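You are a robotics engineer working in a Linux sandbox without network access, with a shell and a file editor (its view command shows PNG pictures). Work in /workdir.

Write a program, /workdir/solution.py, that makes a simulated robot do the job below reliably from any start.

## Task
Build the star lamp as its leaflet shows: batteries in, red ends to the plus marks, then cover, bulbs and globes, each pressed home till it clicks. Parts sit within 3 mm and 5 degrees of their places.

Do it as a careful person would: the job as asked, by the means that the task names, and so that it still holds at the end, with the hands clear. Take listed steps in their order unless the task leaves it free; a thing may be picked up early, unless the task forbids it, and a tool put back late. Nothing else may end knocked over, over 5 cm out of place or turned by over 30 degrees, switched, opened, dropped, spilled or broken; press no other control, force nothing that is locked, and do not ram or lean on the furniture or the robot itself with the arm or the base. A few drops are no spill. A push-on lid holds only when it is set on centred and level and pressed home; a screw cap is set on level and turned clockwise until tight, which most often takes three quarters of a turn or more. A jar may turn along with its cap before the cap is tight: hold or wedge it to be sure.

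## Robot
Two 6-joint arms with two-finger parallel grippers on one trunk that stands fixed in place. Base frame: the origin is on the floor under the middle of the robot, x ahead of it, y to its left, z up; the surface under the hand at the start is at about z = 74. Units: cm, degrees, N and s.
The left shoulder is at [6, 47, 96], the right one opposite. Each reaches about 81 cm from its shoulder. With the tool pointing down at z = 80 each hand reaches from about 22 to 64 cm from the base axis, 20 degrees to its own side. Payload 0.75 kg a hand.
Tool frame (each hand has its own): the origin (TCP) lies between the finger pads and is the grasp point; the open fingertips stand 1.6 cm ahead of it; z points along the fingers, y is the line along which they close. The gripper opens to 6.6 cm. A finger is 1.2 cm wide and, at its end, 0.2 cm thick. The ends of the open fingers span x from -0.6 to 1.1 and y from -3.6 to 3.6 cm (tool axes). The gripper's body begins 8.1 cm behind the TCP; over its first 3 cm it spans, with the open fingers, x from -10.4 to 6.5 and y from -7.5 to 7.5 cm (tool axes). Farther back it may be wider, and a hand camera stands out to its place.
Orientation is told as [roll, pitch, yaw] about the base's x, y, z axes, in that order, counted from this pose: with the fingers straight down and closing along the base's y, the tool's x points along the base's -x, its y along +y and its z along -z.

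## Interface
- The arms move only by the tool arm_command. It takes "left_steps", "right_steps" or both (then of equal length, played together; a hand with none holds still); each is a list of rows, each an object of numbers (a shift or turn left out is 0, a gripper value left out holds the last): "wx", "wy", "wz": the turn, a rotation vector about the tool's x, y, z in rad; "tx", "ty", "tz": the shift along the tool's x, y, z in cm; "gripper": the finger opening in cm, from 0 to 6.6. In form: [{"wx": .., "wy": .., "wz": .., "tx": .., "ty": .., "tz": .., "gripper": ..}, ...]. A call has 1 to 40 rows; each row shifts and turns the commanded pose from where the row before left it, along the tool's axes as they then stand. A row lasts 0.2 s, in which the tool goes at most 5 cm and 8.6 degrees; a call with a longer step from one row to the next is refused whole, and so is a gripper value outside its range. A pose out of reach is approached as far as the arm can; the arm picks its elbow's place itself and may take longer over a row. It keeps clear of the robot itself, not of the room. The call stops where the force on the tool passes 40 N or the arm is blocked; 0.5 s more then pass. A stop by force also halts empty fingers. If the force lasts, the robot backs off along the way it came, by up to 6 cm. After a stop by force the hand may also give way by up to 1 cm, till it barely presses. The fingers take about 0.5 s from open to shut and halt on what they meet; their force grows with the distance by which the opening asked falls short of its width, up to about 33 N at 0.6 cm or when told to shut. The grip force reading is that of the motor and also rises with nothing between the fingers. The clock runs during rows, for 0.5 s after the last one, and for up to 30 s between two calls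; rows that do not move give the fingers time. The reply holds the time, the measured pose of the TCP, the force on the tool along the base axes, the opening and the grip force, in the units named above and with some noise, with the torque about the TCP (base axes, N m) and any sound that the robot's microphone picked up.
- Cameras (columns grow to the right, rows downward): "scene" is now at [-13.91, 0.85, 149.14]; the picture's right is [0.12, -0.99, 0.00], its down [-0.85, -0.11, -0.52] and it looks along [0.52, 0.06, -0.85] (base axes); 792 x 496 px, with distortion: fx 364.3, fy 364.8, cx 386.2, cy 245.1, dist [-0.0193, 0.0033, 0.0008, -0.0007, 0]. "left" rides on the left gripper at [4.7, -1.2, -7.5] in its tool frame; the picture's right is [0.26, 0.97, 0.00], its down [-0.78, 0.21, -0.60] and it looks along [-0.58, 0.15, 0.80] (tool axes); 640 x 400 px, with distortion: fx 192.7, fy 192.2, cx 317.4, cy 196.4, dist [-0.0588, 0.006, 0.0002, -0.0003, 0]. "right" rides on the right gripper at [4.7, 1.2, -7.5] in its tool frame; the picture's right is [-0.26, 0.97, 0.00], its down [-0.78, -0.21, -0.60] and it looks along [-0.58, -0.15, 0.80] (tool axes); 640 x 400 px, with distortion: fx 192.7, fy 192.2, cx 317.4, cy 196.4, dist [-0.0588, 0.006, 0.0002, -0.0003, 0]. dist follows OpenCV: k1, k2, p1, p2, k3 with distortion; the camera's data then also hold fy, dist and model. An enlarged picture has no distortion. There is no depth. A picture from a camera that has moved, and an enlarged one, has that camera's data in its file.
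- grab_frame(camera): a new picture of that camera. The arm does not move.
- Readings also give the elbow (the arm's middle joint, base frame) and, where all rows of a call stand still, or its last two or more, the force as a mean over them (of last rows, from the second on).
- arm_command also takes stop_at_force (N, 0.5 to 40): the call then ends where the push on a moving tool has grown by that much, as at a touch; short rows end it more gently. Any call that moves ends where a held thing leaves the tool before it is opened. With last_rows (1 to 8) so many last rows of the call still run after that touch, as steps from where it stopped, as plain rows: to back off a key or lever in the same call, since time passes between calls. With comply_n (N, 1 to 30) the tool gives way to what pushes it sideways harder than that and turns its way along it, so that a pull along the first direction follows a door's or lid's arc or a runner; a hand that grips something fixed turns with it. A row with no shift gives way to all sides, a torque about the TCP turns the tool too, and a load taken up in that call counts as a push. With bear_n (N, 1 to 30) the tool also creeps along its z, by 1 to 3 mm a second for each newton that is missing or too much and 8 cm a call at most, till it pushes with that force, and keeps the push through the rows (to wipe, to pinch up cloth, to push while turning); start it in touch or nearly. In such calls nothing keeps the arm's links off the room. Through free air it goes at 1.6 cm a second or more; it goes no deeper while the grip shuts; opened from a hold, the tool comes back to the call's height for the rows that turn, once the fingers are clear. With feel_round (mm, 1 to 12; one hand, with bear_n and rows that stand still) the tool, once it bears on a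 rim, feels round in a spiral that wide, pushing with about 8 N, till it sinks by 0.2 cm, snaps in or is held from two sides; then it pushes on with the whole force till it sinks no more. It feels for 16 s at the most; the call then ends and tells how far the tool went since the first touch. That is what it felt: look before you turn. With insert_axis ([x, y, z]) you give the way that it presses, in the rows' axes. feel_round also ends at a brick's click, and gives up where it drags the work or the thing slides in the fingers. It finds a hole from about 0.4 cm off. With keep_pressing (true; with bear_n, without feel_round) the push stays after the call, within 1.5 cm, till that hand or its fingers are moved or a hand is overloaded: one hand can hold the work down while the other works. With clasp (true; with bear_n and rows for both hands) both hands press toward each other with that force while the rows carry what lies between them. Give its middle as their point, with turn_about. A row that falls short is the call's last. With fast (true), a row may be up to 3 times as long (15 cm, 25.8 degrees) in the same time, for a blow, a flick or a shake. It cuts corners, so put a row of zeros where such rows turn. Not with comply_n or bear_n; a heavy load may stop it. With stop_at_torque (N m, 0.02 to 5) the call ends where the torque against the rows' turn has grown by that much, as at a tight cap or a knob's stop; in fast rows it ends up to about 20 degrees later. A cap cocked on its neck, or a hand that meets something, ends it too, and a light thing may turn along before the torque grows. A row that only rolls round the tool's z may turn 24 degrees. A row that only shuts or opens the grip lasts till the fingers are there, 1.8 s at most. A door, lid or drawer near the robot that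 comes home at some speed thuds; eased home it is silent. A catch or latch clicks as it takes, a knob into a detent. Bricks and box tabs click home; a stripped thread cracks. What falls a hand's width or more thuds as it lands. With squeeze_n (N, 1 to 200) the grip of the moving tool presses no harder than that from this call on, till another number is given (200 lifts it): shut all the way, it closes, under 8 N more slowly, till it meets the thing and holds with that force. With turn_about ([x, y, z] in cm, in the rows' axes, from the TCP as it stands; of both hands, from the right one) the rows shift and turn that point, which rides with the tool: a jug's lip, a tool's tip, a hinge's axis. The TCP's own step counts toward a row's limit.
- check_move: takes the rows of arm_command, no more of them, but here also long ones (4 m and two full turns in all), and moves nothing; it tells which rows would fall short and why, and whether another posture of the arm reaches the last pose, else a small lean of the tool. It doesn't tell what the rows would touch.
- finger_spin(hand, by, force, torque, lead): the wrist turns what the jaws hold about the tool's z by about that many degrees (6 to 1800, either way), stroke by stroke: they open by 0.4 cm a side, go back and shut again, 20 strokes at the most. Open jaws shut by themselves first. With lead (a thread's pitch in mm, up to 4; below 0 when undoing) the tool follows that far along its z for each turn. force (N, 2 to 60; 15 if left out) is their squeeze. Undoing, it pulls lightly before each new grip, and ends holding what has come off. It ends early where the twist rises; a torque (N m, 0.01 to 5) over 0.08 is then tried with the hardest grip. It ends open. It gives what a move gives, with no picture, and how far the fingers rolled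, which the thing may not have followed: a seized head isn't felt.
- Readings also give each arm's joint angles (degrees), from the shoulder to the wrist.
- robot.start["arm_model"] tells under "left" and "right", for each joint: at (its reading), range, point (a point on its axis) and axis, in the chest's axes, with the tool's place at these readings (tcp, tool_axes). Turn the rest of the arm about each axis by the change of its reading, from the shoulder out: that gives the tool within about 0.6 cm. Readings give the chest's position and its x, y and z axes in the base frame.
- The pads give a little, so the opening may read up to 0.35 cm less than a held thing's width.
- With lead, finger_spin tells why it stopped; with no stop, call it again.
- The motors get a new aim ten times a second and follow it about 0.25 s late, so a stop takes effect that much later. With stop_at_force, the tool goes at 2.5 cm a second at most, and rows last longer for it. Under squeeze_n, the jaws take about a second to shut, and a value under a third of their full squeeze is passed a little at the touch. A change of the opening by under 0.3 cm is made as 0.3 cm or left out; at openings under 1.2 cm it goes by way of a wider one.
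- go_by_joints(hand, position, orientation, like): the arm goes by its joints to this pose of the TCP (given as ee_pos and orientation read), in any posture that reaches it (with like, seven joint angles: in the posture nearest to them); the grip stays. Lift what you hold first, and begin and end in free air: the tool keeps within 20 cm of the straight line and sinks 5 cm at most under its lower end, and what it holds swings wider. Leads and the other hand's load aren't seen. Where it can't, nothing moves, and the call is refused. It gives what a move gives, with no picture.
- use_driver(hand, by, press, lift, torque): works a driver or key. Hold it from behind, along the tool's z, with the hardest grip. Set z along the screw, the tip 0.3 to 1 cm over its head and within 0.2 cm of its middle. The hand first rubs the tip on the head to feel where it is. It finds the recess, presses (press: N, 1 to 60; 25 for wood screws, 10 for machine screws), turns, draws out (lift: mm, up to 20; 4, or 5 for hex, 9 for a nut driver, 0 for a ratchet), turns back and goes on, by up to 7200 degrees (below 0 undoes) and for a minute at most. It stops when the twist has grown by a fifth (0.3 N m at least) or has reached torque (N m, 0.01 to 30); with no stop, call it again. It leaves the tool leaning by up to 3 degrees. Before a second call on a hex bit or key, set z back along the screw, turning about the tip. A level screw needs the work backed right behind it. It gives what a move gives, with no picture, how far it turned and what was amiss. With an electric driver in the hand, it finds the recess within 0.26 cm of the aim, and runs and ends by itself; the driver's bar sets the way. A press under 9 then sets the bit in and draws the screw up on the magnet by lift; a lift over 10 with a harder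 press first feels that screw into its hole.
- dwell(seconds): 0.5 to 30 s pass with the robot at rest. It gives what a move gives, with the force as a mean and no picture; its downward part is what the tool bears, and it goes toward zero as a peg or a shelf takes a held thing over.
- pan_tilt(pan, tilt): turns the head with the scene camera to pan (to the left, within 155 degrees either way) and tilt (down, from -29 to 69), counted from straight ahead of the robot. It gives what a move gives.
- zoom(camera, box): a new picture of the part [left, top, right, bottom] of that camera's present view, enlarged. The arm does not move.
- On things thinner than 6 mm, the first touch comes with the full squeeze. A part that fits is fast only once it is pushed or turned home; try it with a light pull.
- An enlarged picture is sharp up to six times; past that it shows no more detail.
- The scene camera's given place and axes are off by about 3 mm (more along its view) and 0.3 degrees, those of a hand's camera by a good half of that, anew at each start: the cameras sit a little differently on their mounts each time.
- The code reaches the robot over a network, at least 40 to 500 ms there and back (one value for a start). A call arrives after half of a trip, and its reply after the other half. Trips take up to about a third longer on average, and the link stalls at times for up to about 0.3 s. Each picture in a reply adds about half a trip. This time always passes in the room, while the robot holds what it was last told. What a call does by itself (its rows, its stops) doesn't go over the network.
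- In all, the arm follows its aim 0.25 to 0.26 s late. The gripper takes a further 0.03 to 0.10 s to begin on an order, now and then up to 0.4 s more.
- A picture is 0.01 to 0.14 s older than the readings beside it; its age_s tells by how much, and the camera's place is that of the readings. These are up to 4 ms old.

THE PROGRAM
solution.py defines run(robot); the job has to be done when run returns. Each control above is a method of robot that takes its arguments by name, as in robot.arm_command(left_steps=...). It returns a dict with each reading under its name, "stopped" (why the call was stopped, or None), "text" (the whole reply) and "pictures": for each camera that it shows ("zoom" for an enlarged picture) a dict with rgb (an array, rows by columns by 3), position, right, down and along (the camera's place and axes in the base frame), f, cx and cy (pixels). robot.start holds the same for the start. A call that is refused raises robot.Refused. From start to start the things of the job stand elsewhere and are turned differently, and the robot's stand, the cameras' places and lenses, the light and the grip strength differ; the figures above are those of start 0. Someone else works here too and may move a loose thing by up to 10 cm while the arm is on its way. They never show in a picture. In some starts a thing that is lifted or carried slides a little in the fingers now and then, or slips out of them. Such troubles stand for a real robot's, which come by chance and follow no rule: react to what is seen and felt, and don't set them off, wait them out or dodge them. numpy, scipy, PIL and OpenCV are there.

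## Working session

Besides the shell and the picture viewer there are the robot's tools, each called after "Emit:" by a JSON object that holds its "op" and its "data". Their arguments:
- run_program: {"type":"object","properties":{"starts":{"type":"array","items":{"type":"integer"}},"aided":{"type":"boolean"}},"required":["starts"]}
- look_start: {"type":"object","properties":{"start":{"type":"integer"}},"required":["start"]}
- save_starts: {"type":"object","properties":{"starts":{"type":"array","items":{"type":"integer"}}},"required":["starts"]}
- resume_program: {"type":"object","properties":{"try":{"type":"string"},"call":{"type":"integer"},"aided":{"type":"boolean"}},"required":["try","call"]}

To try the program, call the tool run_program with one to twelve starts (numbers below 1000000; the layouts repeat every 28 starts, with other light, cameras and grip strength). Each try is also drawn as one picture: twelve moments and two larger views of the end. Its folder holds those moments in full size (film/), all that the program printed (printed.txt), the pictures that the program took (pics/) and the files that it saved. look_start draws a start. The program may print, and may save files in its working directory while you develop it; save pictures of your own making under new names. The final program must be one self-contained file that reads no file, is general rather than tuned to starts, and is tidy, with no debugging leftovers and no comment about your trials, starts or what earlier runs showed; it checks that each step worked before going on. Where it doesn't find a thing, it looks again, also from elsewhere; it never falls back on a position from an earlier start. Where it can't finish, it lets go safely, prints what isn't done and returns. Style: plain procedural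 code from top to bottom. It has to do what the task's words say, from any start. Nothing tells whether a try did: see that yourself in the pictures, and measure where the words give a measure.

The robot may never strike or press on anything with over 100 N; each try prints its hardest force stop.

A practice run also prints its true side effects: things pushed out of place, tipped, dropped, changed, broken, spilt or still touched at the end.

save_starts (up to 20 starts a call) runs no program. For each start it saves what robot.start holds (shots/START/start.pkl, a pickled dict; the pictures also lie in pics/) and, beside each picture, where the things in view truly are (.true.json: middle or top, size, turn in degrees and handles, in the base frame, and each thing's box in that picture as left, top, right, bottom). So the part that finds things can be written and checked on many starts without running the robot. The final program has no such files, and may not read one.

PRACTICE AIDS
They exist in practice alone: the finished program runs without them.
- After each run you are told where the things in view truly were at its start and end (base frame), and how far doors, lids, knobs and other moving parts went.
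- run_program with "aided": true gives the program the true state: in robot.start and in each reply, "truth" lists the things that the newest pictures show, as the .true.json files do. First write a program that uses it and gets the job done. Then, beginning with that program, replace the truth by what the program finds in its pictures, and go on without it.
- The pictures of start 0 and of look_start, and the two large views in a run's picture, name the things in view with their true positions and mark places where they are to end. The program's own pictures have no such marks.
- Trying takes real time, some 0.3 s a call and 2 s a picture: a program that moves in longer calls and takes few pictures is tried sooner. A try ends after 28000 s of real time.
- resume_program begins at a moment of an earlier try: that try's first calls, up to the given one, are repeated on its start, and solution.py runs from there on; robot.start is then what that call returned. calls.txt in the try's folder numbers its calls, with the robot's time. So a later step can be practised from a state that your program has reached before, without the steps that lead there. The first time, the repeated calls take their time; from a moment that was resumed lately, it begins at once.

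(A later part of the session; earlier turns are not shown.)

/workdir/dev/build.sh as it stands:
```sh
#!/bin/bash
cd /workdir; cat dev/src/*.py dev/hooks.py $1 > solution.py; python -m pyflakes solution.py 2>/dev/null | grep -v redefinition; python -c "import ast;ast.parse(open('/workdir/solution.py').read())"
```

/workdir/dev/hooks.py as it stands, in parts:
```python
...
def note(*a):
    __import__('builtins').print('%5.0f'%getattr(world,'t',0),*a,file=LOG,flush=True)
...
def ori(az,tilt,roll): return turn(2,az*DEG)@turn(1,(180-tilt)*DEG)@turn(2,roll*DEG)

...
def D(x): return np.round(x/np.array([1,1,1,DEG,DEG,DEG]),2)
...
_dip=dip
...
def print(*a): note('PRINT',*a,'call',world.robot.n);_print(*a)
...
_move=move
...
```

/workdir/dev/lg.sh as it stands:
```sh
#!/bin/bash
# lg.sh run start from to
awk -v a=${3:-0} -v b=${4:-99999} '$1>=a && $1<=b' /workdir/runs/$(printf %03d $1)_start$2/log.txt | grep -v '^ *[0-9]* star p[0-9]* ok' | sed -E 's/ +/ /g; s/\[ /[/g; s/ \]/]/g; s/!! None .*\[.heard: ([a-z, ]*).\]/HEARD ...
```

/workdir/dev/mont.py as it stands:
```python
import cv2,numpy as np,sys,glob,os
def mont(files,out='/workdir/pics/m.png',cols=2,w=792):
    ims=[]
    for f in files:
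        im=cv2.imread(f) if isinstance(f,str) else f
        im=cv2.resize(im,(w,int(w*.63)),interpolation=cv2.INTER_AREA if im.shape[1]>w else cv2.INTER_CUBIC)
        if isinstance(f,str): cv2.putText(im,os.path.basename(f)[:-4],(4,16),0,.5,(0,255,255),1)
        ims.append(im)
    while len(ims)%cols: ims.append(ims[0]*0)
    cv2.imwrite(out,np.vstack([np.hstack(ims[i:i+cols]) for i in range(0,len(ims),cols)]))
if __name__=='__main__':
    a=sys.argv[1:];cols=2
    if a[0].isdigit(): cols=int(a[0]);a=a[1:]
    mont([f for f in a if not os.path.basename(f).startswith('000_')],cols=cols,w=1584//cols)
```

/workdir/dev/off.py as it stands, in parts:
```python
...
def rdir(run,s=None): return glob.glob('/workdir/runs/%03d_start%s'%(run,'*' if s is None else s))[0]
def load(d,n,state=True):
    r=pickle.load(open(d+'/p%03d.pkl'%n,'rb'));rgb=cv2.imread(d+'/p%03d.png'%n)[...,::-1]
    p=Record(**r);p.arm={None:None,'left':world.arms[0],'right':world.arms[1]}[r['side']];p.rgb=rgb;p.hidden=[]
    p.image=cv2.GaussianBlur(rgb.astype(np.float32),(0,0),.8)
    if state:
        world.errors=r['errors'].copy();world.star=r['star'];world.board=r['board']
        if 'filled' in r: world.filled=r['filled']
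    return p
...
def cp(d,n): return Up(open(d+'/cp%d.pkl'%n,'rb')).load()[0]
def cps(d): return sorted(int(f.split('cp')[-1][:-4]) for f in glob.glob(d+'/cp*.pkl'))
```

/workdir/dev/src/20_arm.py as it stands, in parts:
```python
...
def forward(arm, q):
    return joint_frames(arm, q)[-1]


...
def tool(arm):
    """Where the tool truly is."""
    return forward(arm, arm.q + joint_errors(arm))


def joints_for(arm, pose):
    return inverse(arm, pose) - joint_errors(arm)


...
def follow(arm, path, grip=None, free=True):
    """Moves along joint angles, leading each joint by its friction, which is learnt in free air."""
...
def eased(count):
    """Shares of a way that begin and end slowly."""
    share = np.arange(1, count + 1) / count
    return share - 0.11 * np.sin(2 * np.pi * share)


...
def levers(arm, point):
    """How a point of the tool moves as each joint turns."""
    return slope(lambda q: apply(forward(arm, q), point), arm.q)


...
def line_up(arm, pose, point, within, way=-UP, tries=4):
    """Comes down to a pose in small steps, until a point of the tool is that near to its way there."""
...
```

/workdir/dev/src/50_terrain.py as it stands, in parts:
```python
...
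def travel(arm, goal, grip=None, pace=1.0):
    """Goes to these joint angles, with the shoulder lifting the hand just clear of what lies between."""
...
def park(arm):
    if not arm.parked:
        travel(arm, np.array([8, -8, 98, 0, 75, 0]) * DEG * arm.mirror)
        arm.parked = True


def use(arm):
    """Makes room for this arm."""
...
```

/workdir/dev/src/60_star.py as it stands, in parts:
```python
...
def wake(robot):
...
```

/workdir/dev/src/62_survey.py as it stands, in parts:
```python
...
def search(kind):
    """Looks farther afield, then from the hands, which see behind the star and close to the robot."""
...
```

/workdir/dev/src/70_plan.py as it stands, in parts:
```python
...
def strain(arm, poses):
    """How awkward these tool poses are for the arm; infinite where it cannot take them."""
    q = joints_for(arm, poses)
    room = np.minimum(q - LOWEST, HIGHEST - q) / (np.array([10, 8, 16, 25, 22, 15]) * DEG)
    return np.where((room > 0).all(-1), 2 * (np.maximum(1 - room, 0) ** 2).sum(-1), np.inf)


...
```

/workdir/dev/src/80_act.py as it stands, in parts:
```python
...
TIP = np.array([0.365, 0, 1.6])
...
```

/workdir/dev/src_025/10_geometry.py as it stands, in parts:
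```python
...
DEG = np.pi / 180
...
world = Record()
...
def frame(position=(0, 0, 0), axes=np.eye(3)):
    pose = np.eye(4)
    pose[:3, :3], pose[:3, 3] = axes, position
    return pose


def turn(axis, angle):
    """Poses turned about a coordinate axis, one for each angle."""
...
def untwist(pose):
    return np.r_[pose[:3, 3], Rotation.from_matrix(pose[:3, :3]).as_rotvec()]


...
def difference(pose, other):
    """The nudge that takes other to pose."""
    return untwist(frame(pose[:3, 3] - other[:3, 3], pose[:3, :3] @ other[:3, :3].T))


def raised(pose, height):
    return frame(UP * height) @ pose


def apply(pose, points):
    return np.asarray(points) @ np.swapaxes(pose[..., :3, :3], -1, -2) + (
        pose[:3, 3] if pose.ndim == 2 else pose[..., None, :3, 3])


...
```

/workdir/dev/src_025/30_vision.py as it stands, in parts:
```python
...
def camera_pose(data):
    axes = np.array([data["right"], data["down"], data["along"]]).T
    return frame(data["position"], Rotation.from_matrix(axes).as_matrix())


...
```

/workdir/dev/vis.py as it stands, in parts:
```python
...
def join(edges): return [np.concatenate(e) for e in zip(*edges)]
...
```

```bash
cd /workdir; cat > /tmp/b.py <<'E'
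exec(open('/workdir/dev/off.py').read())
import json
for s in (3,17):
  d=rdir(27,s);js=sorted(glob.glob(d+'/pics/*zoom*.json'));k=0
  for n in range(4,64):
    r=pickle.load(open(d+'/p%03d.pkl'%n,'rb'))
    if not r['side']: continue
    a=world.arms[r['side']=='right'];j=json.load(open(js[n]))
    T=camera_pose(j);a.shoulder=cp(d,cps(d)[0])['arms'][r['side']=='right'].shoulder
    x=untwist(inv(forward(a,r['q']))@T@inv(r['pose']));print(n,r['call'],r['side'],x[:3],x[3:]/DEG,round(r['q'][2]/DEG));k+=1
    if k>17: break
print(j)
E
python /tmp/b.py
```

```text
4 11 left [-0.01  0.1   0.1 ] [ 0.09 -0.12 -0.07] 98
5 13 left [-0.04  0.09  0.03] [ 0.01 -0.   -0.06] 33
6 15 left [-0.06  0.05 -0.  ] [ 0.13 -0.03  0.08] 106
7 17 left [0.03 0.16 0.  ] [ 0.06 -0.09 -0.04] 62
8 21 right [-0.03  0.02 -0.05] [ 0.02 -0.03  0.11] 98
9 22 right [-0.02  0.02 -0.06] [ 0.02 -0.02  0.12] 98
10 24 right [ 0.02  0.01 -0.06] [-0.02 -0.07  0.02] 32
11 26 right [ 0.01  0.05 -0.06] [-0.   -0.17  0.02] 107
12 28 right [-0.05 -0.02 -0.04] [ 0.07 -0.1   0.08] 62
22 41 right [0.   0.05 0.  ] [ 0.02 -0.15  0.07] 41
23 42 right [0.   0.05 0.  ] [ 0.03 -0.15  0.07] 41
26 56 right [ 0.    0.01 -0.01] [-0.02 -0.05  0.  ] 74
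27 62 right [ 0.03  0.04 -0.04] [-0.04 -0.08  0.03] 75
28 65 right [-0.04  0.01 -0.04] [ 0.12 -0.04  0.09] 49
29 66 right [-0.05  0.   -0.03] [ 0.12 -0.04  0.09] 49
30 67 right [-0.05  0.   -0.03] [ 0.12 -0.04  0.09] 49
31 75 right [-0.06  0.04 -0.02] [ 0.12 -0.05  0.04] 49
32 76 right [-0.06  0.04 -0.02] [ 0.12 -0.05  0.04] 49
4 11 left [-0.11  0.08  0.04] [-0.32 -0.18 -0.44] 98
5 13 left [ 0.05 -0.01  0.02] [-0.09  0.02  0.04] 33
6 15 left [ 0.04 -0.04 -0.14] [-0.4  -0.18  0.08] 105
7 17 left [-0.04 -0.04 -0.04] [-0.21  0.04 -0.06] 62
8 21 right [ 0.01 -0.01  0.02] [-0.18  0.03  0.03] 98
9 22 right [ 0.   -0.01  0.03] [-0.19  0.03  0.03] 98
10 24 right [-0.02 -0.02  0.03] [-0.04  0.12 -0.06] 33
11 26 right [-0.01  0.02  0.  ] [-0.1   0.14 -0.08] 106
12 28 right [ 0.01 -0.06 -0.01] [-0.23  0.17 -0.15] 62
22 41 right [-0.05 -0.03  0.06] [-0.25  0.15 -0.08] 104
29 58 right [-0.05 -0.02  0.03] [-0.16  0.11 -0.09] 123
30 64 right [ 0.02 -0.04  0.01] [-0.18  0.1   0.01] 122
31 67 right [ 0.01 -0.03  0.04] [ 0.06 -0.12  0.01] 45
32 68 right [ 0.02 -0.03  0.04] [ 0.05 -0.11  0.  ] 45
33 69 right [ 0.03 -0.02  0.03] [ 0.04 -0.1  -0.01] 45
34 81 right [-0.02 -0.01 -0.01] [-0.12 -0.05 -0.06] 47
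35 82 right [-0.02 -0.01 -0.01] [-0.12 -0.06 -0.06] 47
36 83 right [-0.02 -0.   -0.02] [-0.12 -0.07 -0.07] 47
{'position': [55.71, -4.79, 85.92], 'right': [0.9624, -0.2663, 0.0543], 'down': [-0.2709, -0.9235, 0.2716], 'along': [-0.0222, -0.2761, -0.9609], 'f': 219.0, 'cx': 314.7, 'cy': 258.9, 'age_s': 0.12}
```

```bash
cd /workdir; dev/lg.sh 27 16 752 830 170 | cut -c1-170; echo == 19; dev/lg.sh 27 19 660 715 150; echo == 5; dev/lg.sh 27 5 948 1055 130
```

```text
 752 lean 0 [-.31 -.24 -.06 -.71 .84 .44] [4.7, .4, -2.8] 2.87
 752 INSERT globe True [0. 0. 0.] call 453 right tilt 41
 753 lean 0 [-.31 -.25 -.04 -.71 .59 .54] [3.2, 1.9, -2.3] 2.87
 753 fit p138 globe 52 1.00 [.01 0. .01 -.06 0. .05] in hand [.22 .02 1.02] [.67 -0. -.74]
 753 RESID globe [-.02 .01 -.02 -.8 .39 1.56]
 758 PLAN globe [64.87 21.08 76.89] left call 473 cost .0 pitch 42 tilt 42 open 5.2
 771 fit p141 globe 80 1.00 [.11 .28 -.09 -0. 0. -0.]
 777 grasp left off [.09 .01 -.04 .11 -.17 -.08] width 3.02 of 3.2 ff 33.4
 778 fit p142 globe 51 .89 [.01 .02 .19 -.04 0. .11] in hand [.37 .02 1.08] [.67 -0. -.74]
 782 fit p143 globe 52 .95 [.02 -.02 -.08 -.05 0. .12] in hand [.4 0. 1.] [.67 -0. -.74]
 782 fit p143 globe 53 .96 [.29 -.02 -.37 -.07 0. .13] in hand [.39 .01 1.] [.67 -0. -.74]
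 788 lined [.11 -.05 1.38 .11 -.09 .13] [-10.0, 9.2, 4.4] 3.02
 789 dip [.07 .01 .79 .35 .11 .06] [-7.4, 6.4, 3.0] 3.02
 790 lean 5 [-.19 .27 .12 1.26 .73 -.38] [7.5, -7.3, 5.1] 3.01
 792 lean 11 [-.35 .38 -.09 1.73 1.13 -.53] [19.1, -17.2, 10.4] 2.88
 793 lean 16 [-.54 .65 -.13 2.45 2.11 -.62] [3.1, -3.9, 17.5] 2.88
 794 !! None {'heard': 'pop'} ['heard: pop', 'stops so far: 1, the hardest at 40 N']
 794 lean 20 [-.94 1.2 -.7 3.93 3.57 -1.06] [10.2, -8.3, 18.6] 2.87
 795 lean 24 [-1.27 1.58 -.86 4.7 5.29 -.86] [10.3, -9.8, 23.4] 2.85
 797 lean 0 [-1.32 1.66 -.81 4.67 5.36 -.92] [-3.9, 1.1, -.1] 2.85
 799 down [-1.33 1.78 1.54 5.33 5.76 -1.01] [-1.4, 1.0, -5.4] 2.85
 799 INSERT globe False [0. 0. 0.] call 483 left tilt 34
 799 fit p146 globe 1 .02 [-.03 -0. -.02 0. -0. 0.] in hand [.37 0. .99] [.67 -0. -.74]
 799 PRINT Setback: the globe is not in the fingers as it should be. call 498
 810 parts [('gl', [65.0, 6.4])] unseen [0, 0, 0, 0]
 824 fit p153 globe 5 .09 [.03 -.02 .11 -.03 -0. .03] in hand [.42 -.02 1.11] [.67 -0. -.74]
 824 PRINT Setback: the globe is not in the fingers as it should be. call 511
== 19
 664 PLAN bulb [49.66 35.97 75.63] left call 372 cost 4.9 pitch 48 tilt 43 open 2.7
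 671 fit p116 bulb 73 .87 [.52 .26 -.15 -.18 .32 -1.8]
 671 fit p116 bulb 74 .88 [-.08 .26 -.15 -.16 .31 -1.83]
 677 grasp left off [.07 -.21 .25 -.44 -.62 -.22] width 1.2 of 1.3 ff 26.2
 679 fit p117 bulb 27 .64 [-.16 -.06 0. -.13 -.66 -.16] in hand [.14 -.06 1.69] [.75 -.01 -.66]
 679 fit p117 bulb 28 .65 [.14 -.07 .22 -.24 -.42 -.25] in hand [.17 -.07 1.62] [.74 -.01 -.67]
 691 fit p118 bulb 21 .51 [.03 -0. -.09 -.05 -.61 -.04] in hand [.2 -.07 1.52] [.75 -.01 -.66]
 691 fit p118 bulb 28 .67 [.17 .03 .09 .13 .49 .18] in hand [.05 -.04 1.97] [.74 -.01 -.67]
 696 lined [.12 -.14 1.27 -.16 .08 .18] [-4.0, 5.9, 1.6] 1.18
 698 dip [.05 -.09 .94 .31 .14 -.08] [-9.1, 10.8, 8.4] 1.18
 699 lean 5 [.01 -.07 .89 .73 .27 .11] [-7.2, 6.8, 10.5] 1.18
 700 down [-.02 .12 1.37 1.41 .58 .21] [6.9, -8.0, -5.3] 1.18
 700 INSERT bulb False [0. 0. 0.] call 383 left tilt 46
 700 fit p121 bulb 20 .45 [-.01 .01 .06 .16 .4 .18] in hand [.04 -.03 2.04] [.73 -0. -.68]
 700 fit p121 bulb 23 .50 [.2 .04 -0. .1 -.06 .13] in hand [-.04 0. 2.25] [.74 -0. -.67]
 704 lined [.11 -.15 1.39 -.21 .01 -.05] [10.4, -10.8, -5.5] 1.18
 706 dip [.03 .18 .57 .63 .36 .07] [-1.7, 1.1, 4.6] 1.18
 707 lean 5 [-.21 .29 .06 1.32 .83 .09] [1.2, -1.6, 5.6] 1.15
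 708 lean 11 [-.32 .35 -.04 1.58 .94 .21] [6.7, -6.5, 12.0] 1.15
 710 lean 16 [-.38 .37 -.03 1.88 .92 .21] [14.1, -14.8, 15.6] 1.15
 711 lean 20 [-.65 .5 -.19 2.46 1.3 .66] [16.3, -15.7, 15.2] 1.18
 712 STOP
 712 PRINT Setback: the left arm was stopped: stopped in row 3 (left hand): the force on the tool passed its limit at 40 N (the readings are from afte
== 5
 952 fit p176 bulb 45 .96 [-.03 -0. .04 -.21 -.14 -.24] in hand [.14 .03 1.34] [.81 -0. -.59]
 957 lined [.12 -.09 1.56 -.06 -.17 .14] [3.4, -2.7, 1.3] 1.18
 958 dip [-.02 .16 .66 .76 .14 .12] [.1, -1.7, 3.4] 1.18
 960 lean 5 [-.02 .17 .65 1.04 .02 -.07] [4.5, -6.0, 8.1] 1.18
 961 lean 11 [-.11 .16 .6 1. .25 .27] [7.9, -10.7, 11.0] 1.18
 962 lean 16 [-.19 .18 .56 1.02 .45 .49] [9.2, -9.7, 15.7] 1.18
 964 lean 20 [-.47 .44 -.11 1.56 1.3 .73] [7.6, -8.3, 18.7] 1.2
 965 lean 24 [-.5 .52 -.12 1.51 1.53 1.17] [15.7, -17.2, 20.0] 1.2
 967 lean 0 [-.56 .45 -.08 1.45 1.55 1.09] [.4, -1.2, -.4] 1.2
 968 down [-.55 .49 1.61 1.62 1.61 1.3] [7.4, -10.5, -7.7] 1.2
 968 INSERT bulb False [0. 0. 0.] call 664 left tilt 52
 968 fit p179 bulb 16 .33 [.04 .02 .1 0. .49 0.] in hand [.18 .05 1.44] [.81 -0. -.59]
 968 fit p179 bulb 21 .45 [-.18 -.02 .03 .11 .16 .21] in hand [.28 .01 1.12] [.81 0. -.59]
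 968 PRINT Setback: the bulb is not in the fingers as it should be. call 679
 982 parts [('bu', [41.6, 13.0]), ('bu', [47.8, 23.7]), ('bu', [52.5, 13.5]), ('gl', [71.9, 16.9]), ('gl', [63.8, -21.8]), ('gl', 
 993 fit p186 bulb 22 .44 [.01 .03 .07 .1 .25 .11] in hand [.15 .06 1.41] [.81 0. -.59]
 993 fit p186 bulb 26 .52 [.25 .05 .06 .15 .1 .27] in hand [.07 .08 1.64] [.81 0. -.59]
 998 lined [.01 -.08 1.21 .02 .22 -.03] [.2, -1.1, 1.0] 1.2
 1000 dip [-.07 .06 .38 .39 .67 .06] [.4, -.2, 4.1] 1.2
 1001 lean 5 [-.07 .08 .37 .46 .75 .08] [-1.1, .4, 9.0] 1.2
 1003 lean 11 [-.08 .08 .37 .67 .21 -.31] [5.0, -3.9, 14.1] 1.2
 1004 lean 16 [-.1 .1 .35 .95 -.01 -.51] [7.8, -8.9, 16.2] 1.2
 1006 lean 20 [-.14 .11 .32 1.22 -.48 -.98] [8.8, -9.7, 15.6] 1.21
 1007 lean 24 [-.35 .36 -.33 2.06 -.46 -1.47] [9.0, -8.5, 22.0] 1.21
 1008 lean 0 [-.38 .31 -.3 2.13 -.38 -1.45] [2.2, -2.5, -1.1] 1.2
 1010 down [-.36 .35 1.67 2.05 -.34 -1.3] [11.5, -10.2, -7.5] 1.2
 1010 INSERT bulb False [0. 0. 0.] call 690 left tilt 52
 1010 fit p189 bulb 29 .55 [.08 .02 .02 .08 -.1 .12] in hand [.14 .1 1.65] [.81 .01 -.59]
 1015 lined [.13 -.04 1.5 .02 -.09 .06] [-7.8, 6.4, 4.0] 1.2
 1017 dip [.04 .08 .62 .42 .51 .2] [-3.8, 2.7, 3.8] 1.2
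 1018 lean 5 [-.1 .1 .25 .7 .63 -.01] [4.8, -3.8, 6.6] 1.2
 1020 lean 11 [-.1 .11 .24 .73 .32 -.11] [2.1, -3.2, 12.9] 1.2
 1021 lean 16 [-.26 .24 -.33 1.41 .47 -.24] [8.1, -7.8, 14.8] 1.2
 1023 lean 20 [-.25 .25 -.34 1.72 .21 -.26] [10.9, -10.6, 20.4] 1.2
 1024 lean 24 [-.24 .27 -.34 1.79 .04 -.12] [11.6, -10.3, 24.8] 1.2
 1025 lean 0 [-.27 .2 -.33 1.76 .09 -.1] [-3.7, 1.5, .9] 1.2
 1027 down [-.18 .12 1.71 1.76 .08 -.07] [10.4, -8.9, -6.8] 1.2
 1027 INSERT bulb False [0. 0. 0.] call 704 left tilt 52
 1027 fit p192 bulb 31 .56 [-.01 0. .14 .15 .73 .22] in hand [.14 .1 1.79] [.8 .01 -.6]
 1033 lined [.25 -.11 1.45 -.2 -.03 .11] [1.0, -1.2, .4] 1.2
 1034 dip [-.03 -.04 .47 .48 .61 .01] [-1.9, .8, 2.9] 1.2
 1036 lean 5 [-.1 .02 .25 .53 .77 .15] [4.5, -3.7, 8.7] 1.2
 1037 lean 11 [-.11 .04 .26 .58 .66 .01] [8.8, -9.3, 12.3] 1.2
 1038 lean 16 [-.12 .04 .24 .71 .18 -.16] [9.9, -10.7, 15.8] 1.2
 1040 lean 20 [-.28 .43 -.52 1.68 .22 -.39] [10.4, -6.9, 17.9] 1.2
 1041 !! None {'heard': 'snap'} ['heard: snap', 'stops so far: 1, the hardest at 40 N']
 1041 lean 24 [-.3 .49 -.57 2.06 -.63 -.61] [15.6, -14.1, 21.9] 1.21
 1042 lean 0 [-.34 .5 -.68 2.1 -.48 -.47] [4.5, -3.2, -2.1] 1.16
 1042 INSERT bulb True [.16 0. 0.] call 719 left tilt 51
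 1044 lean 0 [-.34 .5 -.68 2.1 -.48 -.47] [-1.4, .0, -1.3] 1.16
 1044 fit p195 bulb 7 .14 [-.12 -.03 -.01 .05 -.25 .09] in hand [.01 .07 1.78] [.81 .01 -.59]
 1044 fit p195 bulb 11 .22 [.12 0. .09 .01 .28 .02] in hand [-.37 .1 2.39] [.8 .01 -.6]
 1044 PRINT Setback: the bulb is not in the fingers as it should be. call 735
 1052 STOP
 1052 PRINT Setback: the left arm was stopped: stopped in row 14 (left hand): the held thing left the tool; the commanded pose is 
```

```bash
cd /workdir; python dev/mont.py 3 runs/027_start16/{o143,p145,o146}.png runs/027_start19/{o116,o117,o118}.png runs/027_start5/{o176,o179,o192}.png
```

```text
(no output)
```

View /workdir/pics/m.png

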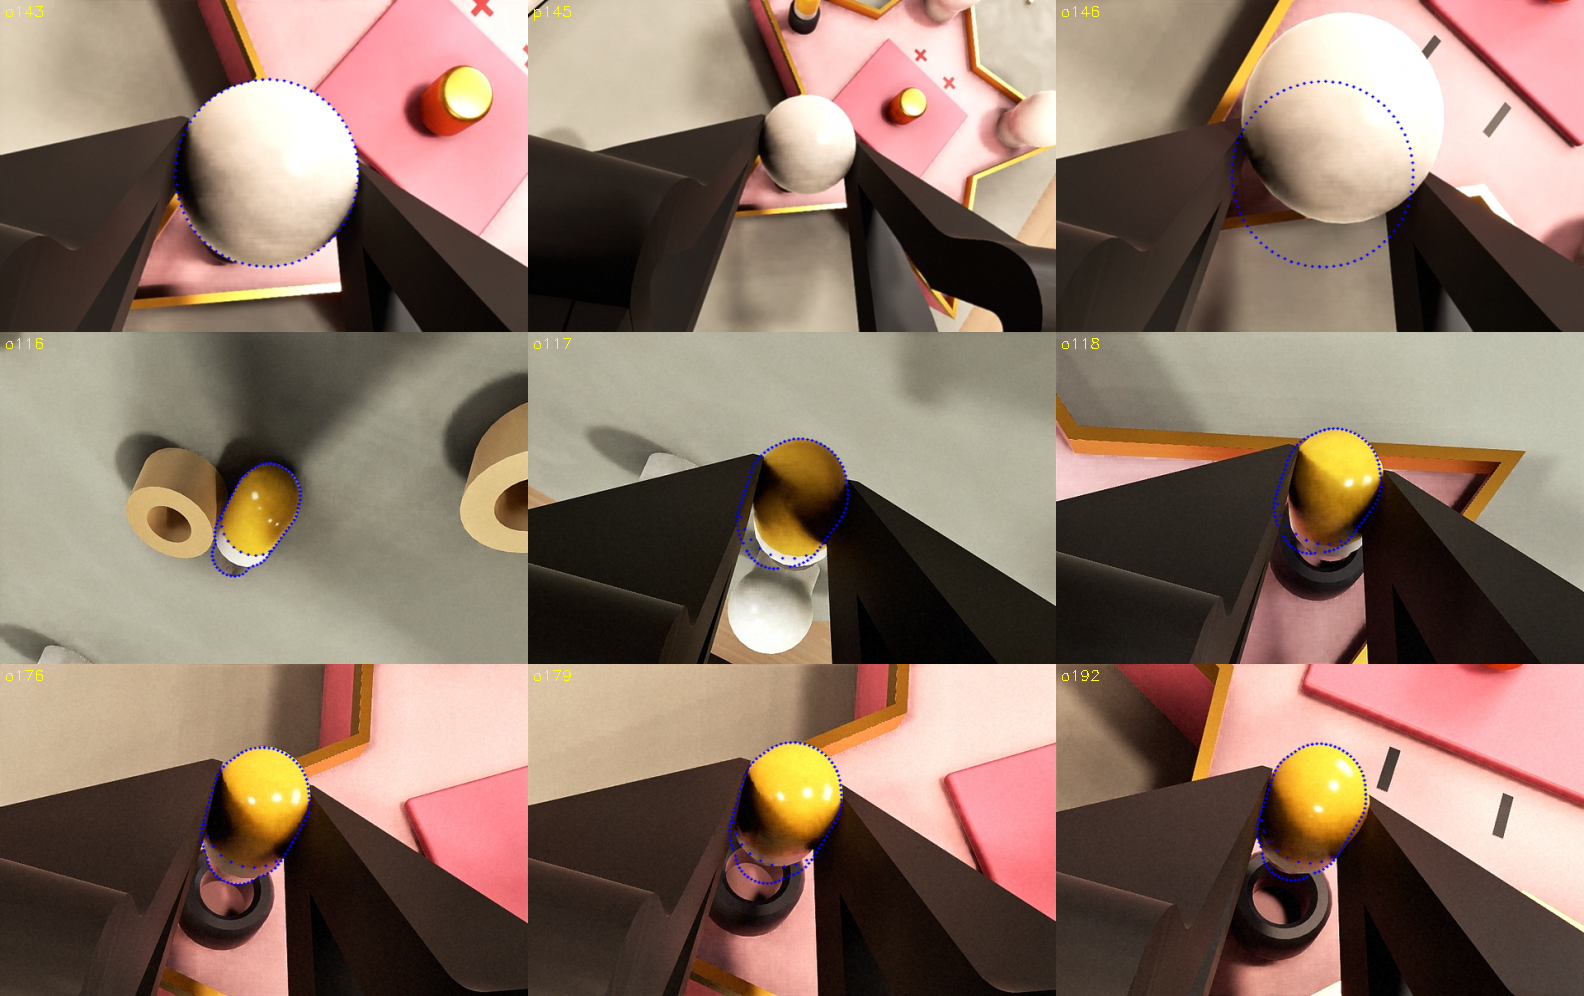

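```bash
cd /workdir; cat > /tmp/b.py <<'E'
import re,glob
for d in sorted(glob.glob('/workdir/runs/027_*')):
    L=open(d+'/log.txt').read().split('\n');seq=[];ff=0
    for l in L:
        m=re.search(r'(lean \d+|dip|down) \[(.*?)\] \[(.*?)\]',l)
        if ' grasp ' in l: ff=l.split()[-1]
        if m:
            v=[float(x) for x in m[2].split()];f=[float(x) for x in m[3].split(',')]
            seq.append('%s:%.2f/%.0f'%(m[1].replace('lean ','L'),v[2],f[2]))
        if 'heard' in l: seq.append('*')
        if 'INSERT' in l:
            if 'True' in l and 'battery' not in l: print(d[-2:],l.split()[2][:2],ff,l.split()[-1],' '.join(seq[:-1]))
            seq=[]
E
python /tmp/b.py; grep -h -B7 'INSERT.*True' runs/025_start*/log.txt | head -0
```

```text
16 co 33.1 7 L0:-0.10/-3 dip:0.24/6 L5:0.21/9 L11:0.20/15 * L16:0.11/17
16 bu 33.1 49 dip:0.61/6 L5:0.07/6 L11:0.02/14 L16:-0.01/18 * L20:-0.08/22
16 bu 33.0 46 L0:-0.05/-2 dip:0.73/6 L5:0.66/7 * L11:0.03/10
16 bu 33.1 51 L0:0.05/-2 dip:0.34/5 L5:0.21/8 * L11:0.09/12
16 bu 33.3 48 dip:0.59/6 L5:0.08/7 * L11:-0.01/14
16 bu 33.2 43 L0:-0.02/-2 dip:0.54/4 L5:0.09/4 L11:0.06/11 * L16:-0.07/13
16 gl 33.3 5 L0:-0.10/-2 dip:0.69/4 L5:0.17/4 L11:0.06/17 * L16:-0.02/22
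16 gl 33.1 16 L0:-0.01/-3 dip:0.80/4 L5:0.77/7 L11:0.05/8 L16:0.03/15 L20:-0.03/18 * L24:-0.19/18
16 gl 32.7 41 L0:-0.21/-3 dip:0.63/3 L5:0.10/5 * L11:0.03/12
19 co 25.9 12 L0:-0.08/-3 dip:0.31/5 L5:0.26/10 L11:0.27/12 L16:0.28/15 L20:0.27/20 dip:0.17/2 L5:-0.02/5 L11:-0.05/13 L16:-0.06/16 * L20:-0.12/18
19 bu 26.1 39 L0:0.35/-4 dip:0.53/5 L5:0.05/4 * L11:-0.22/17
19 bu 26.5 49 L0:-0.22/-1 dip:0.55/4 L5:0.07/6 * L11:-0.04/13
19 bu 26.0 53 L0:-0.04/-2 dip:0.57/5 L5:0.05/8 * L11:-0.10/17
19 bu 25.7 50 L0:-0.09/-2 dip:0.67/4 L5:0.65/7 L11:0.63/11 * L16:-0.04/14
t3 co 33.5 5 L0:-0.06/-3 dip:0.21/3 L5:0.05/6 L11:0.03/12 L16:0.02/14 * L20:-0.11/17
t3 bu 33.2 45 dip:0.52/4 L5:0.43/6 L11:0.38/13 * L16:-0.26/13
t3 bu 32.9 49 L0:-0.24/-3 * * dip:0.73/4 L5:0.24/4 * L11:0.03/14
t5 co 33.5 0 L0:0.08/2 dip:0.10/3 L5:0.03/9 * L11:-0.08/16
t5 bu 33.4 53 L0:0.13/-4 dip:0.56/6 L5:0.55/9 L11:0.50/13 * L16:-0.20/18
t5 bu 33.0 51 dip:0.47/3 L5:0.25/9 L11:0.26/12 L16:0.24/16 L20:-0.52/18 * L24:-0.57/22
```

```bash
cd /workdir; dev/lg.sh 27 3 590 830 125 | grep -v -E 'lean|lined|dip|down' | sed -E "s/, \('gl'.*//"; dev/lg.sh 27 16 824 1015 140 | grep -v -E 'lean|lined|dip|down'
```

```text
 590 INSERT bulb True [0. 0. 0.] call 418 left tilt 49
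 591 fit p126 bulb 29 .81 [-.02 .02 .06 -.1 .08 -.12] in hand [.1 -.02 1.48] [.78 .01 -.63]
 591 RESID bulb [-.03 .01 .01 1.06 .28 -.36]
 596 PLAN bulb [48.45 15.55 75.61] left stop call 435 cost 2.0 pitch -76 tilt 14 open 2.7
 607 fit p129 bulb 88 .86 [.06 .09 -.01 -.45 .23 2.48]
 614 grasp left off [.12 -.07 .04 -.29 -.46 .04] width 1.2 of 1.3 ff 32.8
 616 fit p130 bulb 55 .81 [.07 -.01 .03 0. .15 .03] in hand [.63 -.01 1.31] [-.97 -0. -.24]
 627 LAID bulb [30.02 .25 74.76]
 627 PLAN bulb [30.02 .25 74.76] right call 453 cost .0 pitch 39 tilt 51 open 2.7
 641 fit p131 bulb 84 .99 [-.13 .13 0. .06 -.11 .54]
 648 grasp right off [-.05 -.3 3.43 -1.87 .09 .04] width .0 of 1.3 ff 25.8
 648 PRINT Setback: the fingers did not get hold. call 462
 655 parts [('bu', [30.1, .2]), ('bu', [38.2, -14.9]), ('bu', [43.2, 18.4])
 655 PLAN bulb [30.09 .21 74.77] left call 470 cost 1.2 pitch 54 tilt 36 open 2.7
 666 fit p138 bulb 0 .00 [0. 0. 0. 0. 0. 0.]
 666 PRINT Setback: the bulb is not where it was. call 472
 673 parts [('bu', [22.4, -4.8]), ('bu', [38.2, -14.9]), ('bu', [43.2, 18.4])
 673 PLAN bulb [22.43 -4.76 74.78] right call 480 cost .7 pitch 45 tilt 45 open 2.7
 684 STOP
 684 PRINT Setback: the right arm was stopped: stopped in row 25 (right hand): the arm was blocked (arm near the robot's body
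 686 parts [('bu', [22.4, -4.8]), ('bu', [43.2, 18.4])
 686 PLAN bulb [22.44 -4.77 74.8] right call 489 cost .7 pitch 45 tilt 45 open 2.7
 692 fit p151 bulb 76 .94 [-.35 .13 .01 .47 -.04 1.45]
 692 fit p151 bulb 77 .95 [-.53 -.42 0. .55 -.05 1.45]
 703 grasp right off [.67 1.99 3.65 1.35 -.19 -1.58] width .0 of 1.3 ff 25.4
 703 PRINT Setback: the fingers did not get hold. call 500
 710 parts [('bu', [22.4, -4.8]), ('bu', [38.2, -15.0]), ('bu', [43.2, 18.4])
 710 PLAN bulb [22.44 -4.78 74.8] right call 508 cost 2.7 pitch 45 tilt 45 open 2.7
 717 fit p158 bulb 0 .00 [0. 0. 0. 0. 0. 0.]
 717 PRINT Setback: the bulb is not where it was. call 511
 721 parts [('bu', [22.4, -4.8]), ('bu', [38.2, -15.0]), ('bu', [43.2, 18.3])
 721 PLAN bulb [22.45 -4.8 74.81] right stop call 519 cost 2.0 pitch 118 tilt 28 open 2.7
 726 fit p165 bulb 0 .00 [0. 0. 0. 0. 0. 0.]
 726 PRINT Setback: the bulb is not where it was. call 521
 729 parts [('bu', [38.2, -15.0]), ('bu', [22.4, -4.8]), ('bu', [43.2, 18.3])
 729 PLAN bulb [22.45 -4.81 74.82] left stop call 529 cost 2.0 pitch -90 tilt 0 open 2.7
 740 fit p172 bulb 80 .79 [-.22 .06 -.09 -.49 .07 1.35]
 747 grasp left off [-.09 -0. .22 .07 .14 .05] width 1.2 of 1.3 ff 32.6
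 748 fit p173 bulb 54 .90 [.04 -.02 -.07 .04 -.61 .18] in hand [.51 -.02 1.22] [-1. -0. -.01]
 748 fit p173 bulb 55 .92 [.03 -.01 -.46 .04 -.69 .21] in hand [.5 -.01 1.24] [-1. -0. -.01]
 763 LAID bulb [29.83 -.18 74.82]
 763 PLAN bulb [29.83 -.18 74.82] right call 545 cost .0 pitch 54 tilt 36 open 2.7
 775 fit p174 bulb 0 .00 [0. 0. 0. 0. 0. 0.]
 775 PRINT Setback: the bulb is not where it was. call 549
 778 parts [('bu', [29.8, -.3]), ('bu', [38.2, -15.0]), ('bu', [43.2, 18.3])
 778 PLAN bulb [29.83 -.3 74.82] left call 557 cost 1.2 pitch 39 tilt 51 open 2.7
 788 fit p181 bulb 79 .95 [-.04 .06 -.07 -.01 -.14 -.83]
 794 grasp left off [-.05 .26 1.61 1.3 .13 -.7] width .0 of 1.3 ff 25.8
 794 PRINT Setback: the fingers did not get hold. call 564
 804 parts [('bu', [29.8, -.3]), ('bu', [38.2, -15.0]), ('bu', [43.2, 18.3])
 804 PLAN bulb [29.83 -.31 74.82] right call 574 cost 3.1 pitch 54 tilt 36 open 2.7
 811 fit p188 bulb 0 .00 [0. 0. 0. 0. 0. 0.]
 811 PRINT Setback: the bulb is not where it was. call 577
 814 parts [('bu', [29.8, -.3]), ('bu', [43.2, 18.3]), ('bu', [38.2, -15.0])
 814 PLAN bulb [29.83 -.32 74.83] right stop call 585 cost 2.0 pitch -104 tilt 14 open 2.7
 822 fit p195 bulb 0 .00 [0. 0. 0. 0. 0. 0.]
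 822 PRINT Setback: the bulb is not where it was. call 588
 828 PRINT Not done: 3 x bulb, 5 x globe. call 591
 824 fit p153 globe 5 .09 [.03 -.02 .11 -.03 -0. .03] in hand [.42 -.02 1.11] [.67 -0. -.74]
 824 PRINT Setback: the globe is not in the fingers as it should be. call 511
 837 parts [('gl', [65.0, 6.4])] unseen [0, 0, 0, 0]
 862 !! None {'heard': 'thud'} ['heard: thud', 'stops so far: 1, the hardest at 40 N']
 864 LAID globe [35.08 8.48 76.06]
 864 PLAN globe [35.08 8.48 76.06] right call 529 cost .0 pitch 30 tilt 30 open 5.2
 883 fit p160 globe 0 .00 [0. 0. 0. 0. 0. 0.]
 883 PRINT Setback: the globe is not where it was. call 533
 895 parts [('gl', [45.8, 10.7]), ('gl', [65.0, 6.4])] unseen [0, 0, 0, 0]
 895 PLAN globe [65.02 6.41 76.95] left call 542 cost 2.8 pitch 42 tilt 42 open 5.2
 906 fit p167 globe 0 .00 [0. 0. 0. 0. 0. 0.]
 906 PRINT Setback: the globe is not where it was. call 544
 915 parts [('gl', [45.8, 10.7]), ('gl', [65.0, 6.4])] unseen [0, 0, 0, 0]
 915 PLAN globe [45.82 10.73 76.44] left call 552 cost 3.8 pitch 48 tilt 32 open 5.2
 925 fit p174 globe 81 .78 [.05 -.03 -.17 -.01 -.02 0.]
 940 grasp left off [-1.31 -1.59 -.05 -2.01 .78 -1.49] width .0 of 3.2 ff 26.0
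 940 PRINT Setback: the fingers did not get hold. call 563
 950 parts [('gl', [49.3, 13.0]), ('gl', [65.0, 6.4])] unseen [0, 0, 0, 0]
 950 PLAN globe [49.26 12.95 76.44] left call 573 cost 3.0 pitch 30 tilt 49 open 5.2
 961 fit p181 globe 0 .00 [0. 0. 0. 0. 0. 0.]
 961 PRINT Setback: the globe is not where it was. call 575
 969 parts [('gl', [49.3, 12.9]), ('gl', [65.0, 6.4])] unseen [0, 0, 0, 0]
 969 PLAN globe [49.28 12.95 76.44] left stop call 583 cost 3.2 pitch -54 tilt 25 open 5.2
 978 fit p188 globe 0 .00 [0. 0. 0. 0. 0. 0.]
 978 PRINT Setback: the globe is not where it was. call 585
 981 parts [('gl', [65.5, 6.4])] unseen [0, 0, 0, 1]
 981 PLAN globe [65.54 6.41 76.44] left call 593 cost inf pitch -60 tilt 19 open 4.2
 981 PRINT Setback: no hand can take a globe. call 593
 981 parts [('gl', [49.3, 12.9]), ('gl', [65.6, 6.4])] unseen [0, 0, 0, 0]
 981 PLAN globe [49.29 12.94 76.43] left call 599 cost 4.7 pitch 42 tilt 38 open 4.2
 991 fit p201 globe 0 .00 [0. 0. 0. 0. 0. 0.]
 991 PRINT Setback: the globe is not where it was. call 602
 997 parts [('gl', [49.3, 12.9]), ('gl', [65.0, 6.4])] unseen [0, 0, 0, 0]
 997 PLAN globe [65.03 6.36 76.93] left stop call 610 cost 3.6 pitch -48 tilt 48 open 5.2
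 1002 fit p208 globe 44 1.00 [.35 .02 .02 -0. -.01 0.]
 1012 grasp left off [-13.11 12.22 47.75 -46.23 56.05 70.82] width 5.2 of 3.2 ff .0
 1012 PRINT Setback: a straight move is out of reach. call 616
 1015 PRINT Not done: 2 x globe. call 618
```

```bash
cd /workdir; cp -r dev/src dev/src_027; cat > /tmp/t.py <<'E'
_send0=_send
SETTLE=0
def send(arm,aims,grip=None): _send0(arm,list(aims)+[aims[-1]]*SETTLE,grip)
def pt(arm): return apply(tool(arm),TIP)
def rec(tag,arm,G): 
    note('R',tag,arm.side,np.round(pt(arm)-apply(G,TIP),3).tolist(),np.round((arm.aim-arm.q)/DEG,2).tolist(),arm.force[2])
def run(robot):
    global SETTLE
    wake(robot)
    for arm in world.arms: park(arm)
    rng=np.random.default_rng(1)
    for arm in world.arms:
        use(arm);sg=np.sign(arm.shoulder[1])
        for x,y,tilt in ((52,6,10),(48,-4,45),(62,2,50),(56,-7,48)):
            az=np.degrees(np.arctan2(y*sg-arm.shoulder[1],x-arm.shoulder[0]))
            G=frame((x,y*sg,86))@ori(az+rng.uniform(-15,15),tilt,180+rng.uniform(-10,10))
            if not np.isfinite(strain(arm,G)): G=G@turn(2,np.pi)
            if not np.isfinite(strain(arm,G)): note('skip');continue
            for method in 'ABC':
                SETTLE=0 if method=='A' else 2
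                travel(arm,joints_for(arm,frame((-12,12*sg,6))@G));travel(arm,joints_for(arm,raised(G,1.5)),pace=0.7);rec(method+'_travel',arm,raised(G,1.5))
                if method=='A':
                    for k in range(2): _send0(arm,[arm.aim]);rec('A_still%d'%k,arm,raised(G,1.5))
                way=levers(arm,TIP)[:,1]/-levers(arm,TIP)[2,1]
                if method=='A':
                    n=world.robot.n;line_up(arm,frame(-0.4*way)@G,TIP,0.07,way,6);rec('A_lined',arm,G)
                    _dip(arm,TIP,pt(arm)[2]-apply(G,TIP)[2]+0.3);rec('A_dip',arm,G)
                    e=pt(arm)-apply(G,TIP);note('X A',np.round(e+way*e[2],3).tolist(),round(e[2],2),world.robot.n-n)
                    _send0(arm,[arm.aim]);rec('A_dipstill',arm,G)
                if method=='B':
                    for h in (1.0,0.6,0.25,-0.15,-0.6):
                        _move(arm,raised(G,h),1.5,None,h>0);rec('B_%.2f'%h,arm,raised(G,h))
                if method=='C':
                    n=world.robot.n;_move(arm,frame(-0.9*way)@G,2);_move(arm,frame(-0.55*way)@G,2)
                    for k in range(5):
                        e=pt(arm)-apply(G,TIP);m=e+way*e[2];rec('C_%d'%k,arm,frame(-e[2]*way)@G)
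                        if norm(m)<0.04: break
                        J=levers(arm,TIP);J=(J+np.outer(way,J[2]))[:2];w=np.array([0.25,0,0,1,1,0])
                        dq=-w*np.linalg.lstsq(J*w,m[:2],rcond=None)[0]
                        follow(arm,[arm.q+dq*s for s in eased(2)])
                    _dip(arm,TIP,pt(arm)[2]-apply(G,TIP)[2]+0.3)
                    e=pt(arm)-apply(G,TIP);note('X C',np.round(e+way*e[2],3).tolist(),round(e[2],2),world.robot.n-n,D(difference(tool(arm),G))[3:])
        park(arm)
E
dev/build.sh /tmp/t.py
```

```text
(no output)
```

Emit:
{"op": "run_program", "data": {"starts": [2,5,17,19]}}

```text
start 2: the program ran to its end; ended at 383 s after 207 calls; force stops 0; side effects: none; picture: runs/030_start2/film.png
truly, at the start (base frame, cm): marquee star middle [56.1, -5.0, 76.7], turned -90.0 degrees; green battery middle [48.3, -43.4, 75.6], turned -107.0 degrees; green battery middle [34.7, -26.6, 74.7], turned 49.0 degrees; battery cover middle [48.1, -34.9, 75.9], turned -77.0 degrees; amber bulb middle [30.6, -16.9, 74.7], turned 17.0 degrees; amber bulb middle [49.7, 28.2, 75.5], turned -80.0 degrees; amber bulb middle [41.5, 14.4, 75.6], turned 43.0 degrees; amber bulb middle [46.0, 26.4, 75.5], turned -1.0 degrees; amber bulb middle [42.2, 26.4, 75.6], turned 67.0 degrees; white globe middle [64.5, 22.2, 76.7], turned -138.0 degrees; white globe middle [58.6, 26.2, 76.7], turned 123.0 degrees; white globe middle [64.9, -37.8, 76.7], turned 49.0 degrees; white globe middle [56.6, -41.3, 76.7], turned -71.0 degrees; white globe middle [67.7, -25.4, 76.7], turned -90.0 degrees; star lamp board middle [56.2, -5.0, 74.9], turned -90.0 degrees
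truly, at the end (base frame, cm): marquee star middle [56.1, -5.0, 76.7], turned -90.0 degrees; green battery middle [48.3, -43.4, 75.6], turned -107.0 degrees; green battery middle [34.7, -26.6, 74.7], turned 49.0 degrees; battery cover middle [48.1, -34.9, 75.9], turned -77.0 degrees; amber bulb middle [30.6, -16.9, 74.7], turned 17.0 degrees; amber bulb middle [49.7, 28.2, 75.5], turned -80.0 degrees; amber bulb middle [41.5, 14.4, 75.6], turned 43.0 degrees; amber bulb middle [46.0, 26.4, 75.5], turned -1.0 degrees; amber bulb middle [42.2, 26.4, 75.6], turned 67.0 degrees; white globe middle [64.5, 22.2, 76.7], turned -138.0 degrees; white globe middle [58.6, 26.2, 76.7], turned 123.0 degrees; white globe middle [64.9, -37.8, 76.7], turned 49.0 degrees; white globe middle [56.6, -41.3, 76.7], turned -71.0 degrees; white globe middle [67.7, -25.4, 76.7], turned -90.0 degrees

start 5: the program ran to its end; ended at 407 s after 203 calls; force stops 0; side effects: none; picture: runs/030_start5/film.png
truly, at the start (base frame, cm): marquee star middle [61.1, -5.0, 76.7], turned -90.0 degrees; green battery middle [39.8, -29.7, 74.7], turned -75.0 degrees; green battery middle [36.4, -20.4, 74.7], turned -48.0 degrees; battery cover middle [50.4, -40.6, 75.9], turned -123.0 degrees; amber bulb middle [46.3, 20.3, 75.5], turned -7.0 degrees; amber bulb middle [53.4, 14.4, 75.5], turned 82.0 degrees; amber bulb middle [41.7, 13.4, 74.6], turned 171.0 degrees; amber bulb middle [48.7, 24.6, 75.5], turned -75.0 degrees; amber bulb middle [39.9, 32.6, 74.7], turned 162.0 degrees; white globe middle [57.8, 18.4, 76.7], turned -63.0 degrees; white globe middle [72.9, 18.0, 76.7], turned 3.0 degrees; white globe middle [65.0, -21.1, 76.7], turned 28.0 degrees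; white globe middle [67.7, -33.7, 76.7], turned -23.0 degrees; white globe middle [62.9, -39.2, 76.7], turned -127.0 degrees
truly, at the end (base frame, cm): marquee star middle [61.1, -5.0, 76.7], turned -90.0 degrees; green battery middle [39.8, -29.7, 74.7], turned -75.0 degrees; green battery middle [36.4, -20.4, 74.7], turned -48.0 degrees; battery cover middle [50.4, -40.6, 75.9], turned -123.0 degrees; amber bulb middle [46.3, 20.3, 75.5], turned -7.0 degrees; amber bulb middle [53.4, 14.4, 75.5], turned 82.0 degrees; amber bulb middle [41.7, 13.4, 74.6], turned 171.0 degrees; amber bulb middle [48.7, 24.6, 75.5], turned -75.0 degrees; amber bulb middle [39.9, 32.6, 74.7], turned 162.0 degrees; white globe middle [57.8, 18.4, 76.7], turned -63.0 degrees; white globe middle [72.9, 18.0, 76.7], turned 3.0 degrees; white globe middle [65.0, -21.1, 76.7], turned 28.0 degrees; white globe middle [67.7, -33.7, 76.7], turned -23.0 degrees; white globe middle [62.9, -39.2, 76.7], turned -127.0 degrees

start 17: the program ran to its end; ended at 421 s after 193 calls; force stops 0; side effects: none; picture: runs/030_start17/film.png
truly, at the start (base frame, cm): marquee star middle [56.1, -5.0, 76.7], turned -90.0 degrees; green battery middle [30.5, -14.5, 74.7], turned 145.0 degrees; green battery middle [46.5, -40.1, 75.6], turned 165.0 degrees; battery cover middle [40.3, -28.4, 75.9], turned 82.0 degrees; amber bulb middle [37.8, 20.0, 74.6], turned -159.0 degrees; amber bulb middle [49.6, 29.2, 75.5], turned 80.0 degrees; amber bulb middle [28.3, 10.5, 74.6], turned 50.0 degrees; amber bulb middle [40.5, 25.2, 75.5], turned 34.0 degrees; amber bulb middle [46.3, 26.5, 75.5], turned -80.0 degrees; white globe middle [61.2, 11.9, 76.7], turned -22.0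 degrees; white globe middle [61.3, 24.0, 76.7], turned -56.0 degrees; white globe middle [56.5, -20.7, 76.7], turned 21.0 degrees; white globe middle [54.2, -36.1, 76.7], turned -65.0 degrees; white globe middle [60.5, -41.1, 76.7], turned -20.0 degrees; star lamp board middle [56.2, -5.0, 74.9], turned -90.0 degrees
truly, at the end (base frame, cm): marquee star middle [56.1, -5.0, 76.7], turned -90.0 degrees; green battery middle [30.5, -14.5, 74.7], turned 145.0 degrees; green battery middle [46.5, -40.1, 75.6], turned 165.0 degrees; battery cover middle [40.3, -28.4, 75.9], turned 82.0 degrees; amber bulb middle [37.8, 20.0, 74.6], turned -159.0 degrees; amber bulb middle [49.6, 29.2, 75.5], turned 80.0 degrees; amber bulb middle [28.3, 10.5, 74.6], turned 50.0 degrees; amber bulb middle [40.5, 25.2, 75.5], turned 34.0 degrees; amber bulb middle [46.3, 26.5, 75.5], turned -80.0 degrees; white globe middle [61.2, 11.9, 76.7], turned -22.0 degrees; white globe middle [61.3, 24.0, 76.7], turned -56.0 degrees; white globe middle [56.5, -20.7, 76.7], turned 21.0 degrees; white globe middle [54.2, -36.1, 76.7], turned -65.0 degrees; white globe middle [60.5, -41.1, 76.7], turned -20.0 degrees

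start 19: the program ran to its end; ended at 408 s after 213 calls; force stops 0; side effects: none; picture: runs/030_start19/film.png
truly, at the start (base frame, cm): marquee star middle [56.1, 10.0, 76.7], turned -90.0 degrees; green battery middle [29.2, -9.9, 74.7], turned 142.0 degrees; green battery middle [49.7, -18.7, 75.6], turned -73.0 degrees; battery cover middle [46.7, -27.4, 75.9], turned -5.0 degrees; amber bulb middle [33.5, 3.9, 74.6], turned 170.0 degrees; amber bulb middle [49.8, 37.1, 75.5], turned -72.0 degrees; amber bulb middle [39.8, 28.2, 75.5], turned 36.0 degrees; amber bulb middle [41.6, 47.8, 75.5], turned -54.0 degrees; amber bulb middle [47.3, 46.9, 75.5], turned -40.0 degrees; white globe middle [64.4, 44.8, 76.7], turned 89.0 degrees; white globe middle [63.1, 39.2, 76.7], turned -1.0 degrees; white globe middle [60.9, -26.2, 76.7], turned 12.0 degrees; white globe middle [55.0, -26.2, 76.7], turned -83.0 degrees; white globe middle [65.3, -18.3, 76.7], turned -71.0 degrees; star lamp board middle [56.2, 10.0, 74.9], turned -90.0 degrees
truly, at the end (base frame, cm): marquee star middle [56.1, 10.0, 76.7], turned -90.0 degrees; green battery middle [29.2, -9.9, 74.7], turned 142.0 degrees; green battery middle [49.7, -18.7, 75.6], turned -73.0 degrees; battery cover middle [46.7, -27.4, 75.9], turned -5.0 degrees; amber bulb middle [33.5, 3.9, 74.6], turned 170.0 degrees; amber bulb middle [49.8, 37.1, 75.5], turned -72.0 degrees; amber bulb middle [39.8, 28.2, 75.5], turned 36.0 degrees; amber bulb middle [41.6, 47.8, 75.5], turned -54.0 degrees; amber bulb middle [47.3, 46.9, 75.5], turned -40.0 degrees; white globe middle [64.4, 44.8, 76.7], turned 89.0 degrees; white globe middle [63.1, 39.2, 76.7], turned -1.0 degrees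; white globe middle [60.9, -26.2, 76.7], turned 12.0 degrees; white globe middle [55.0, -26.2, 76.7], turned -83.0 degrees; white globe middle [65.3, -18.3, 76.7], turned -71.0 degrees
```

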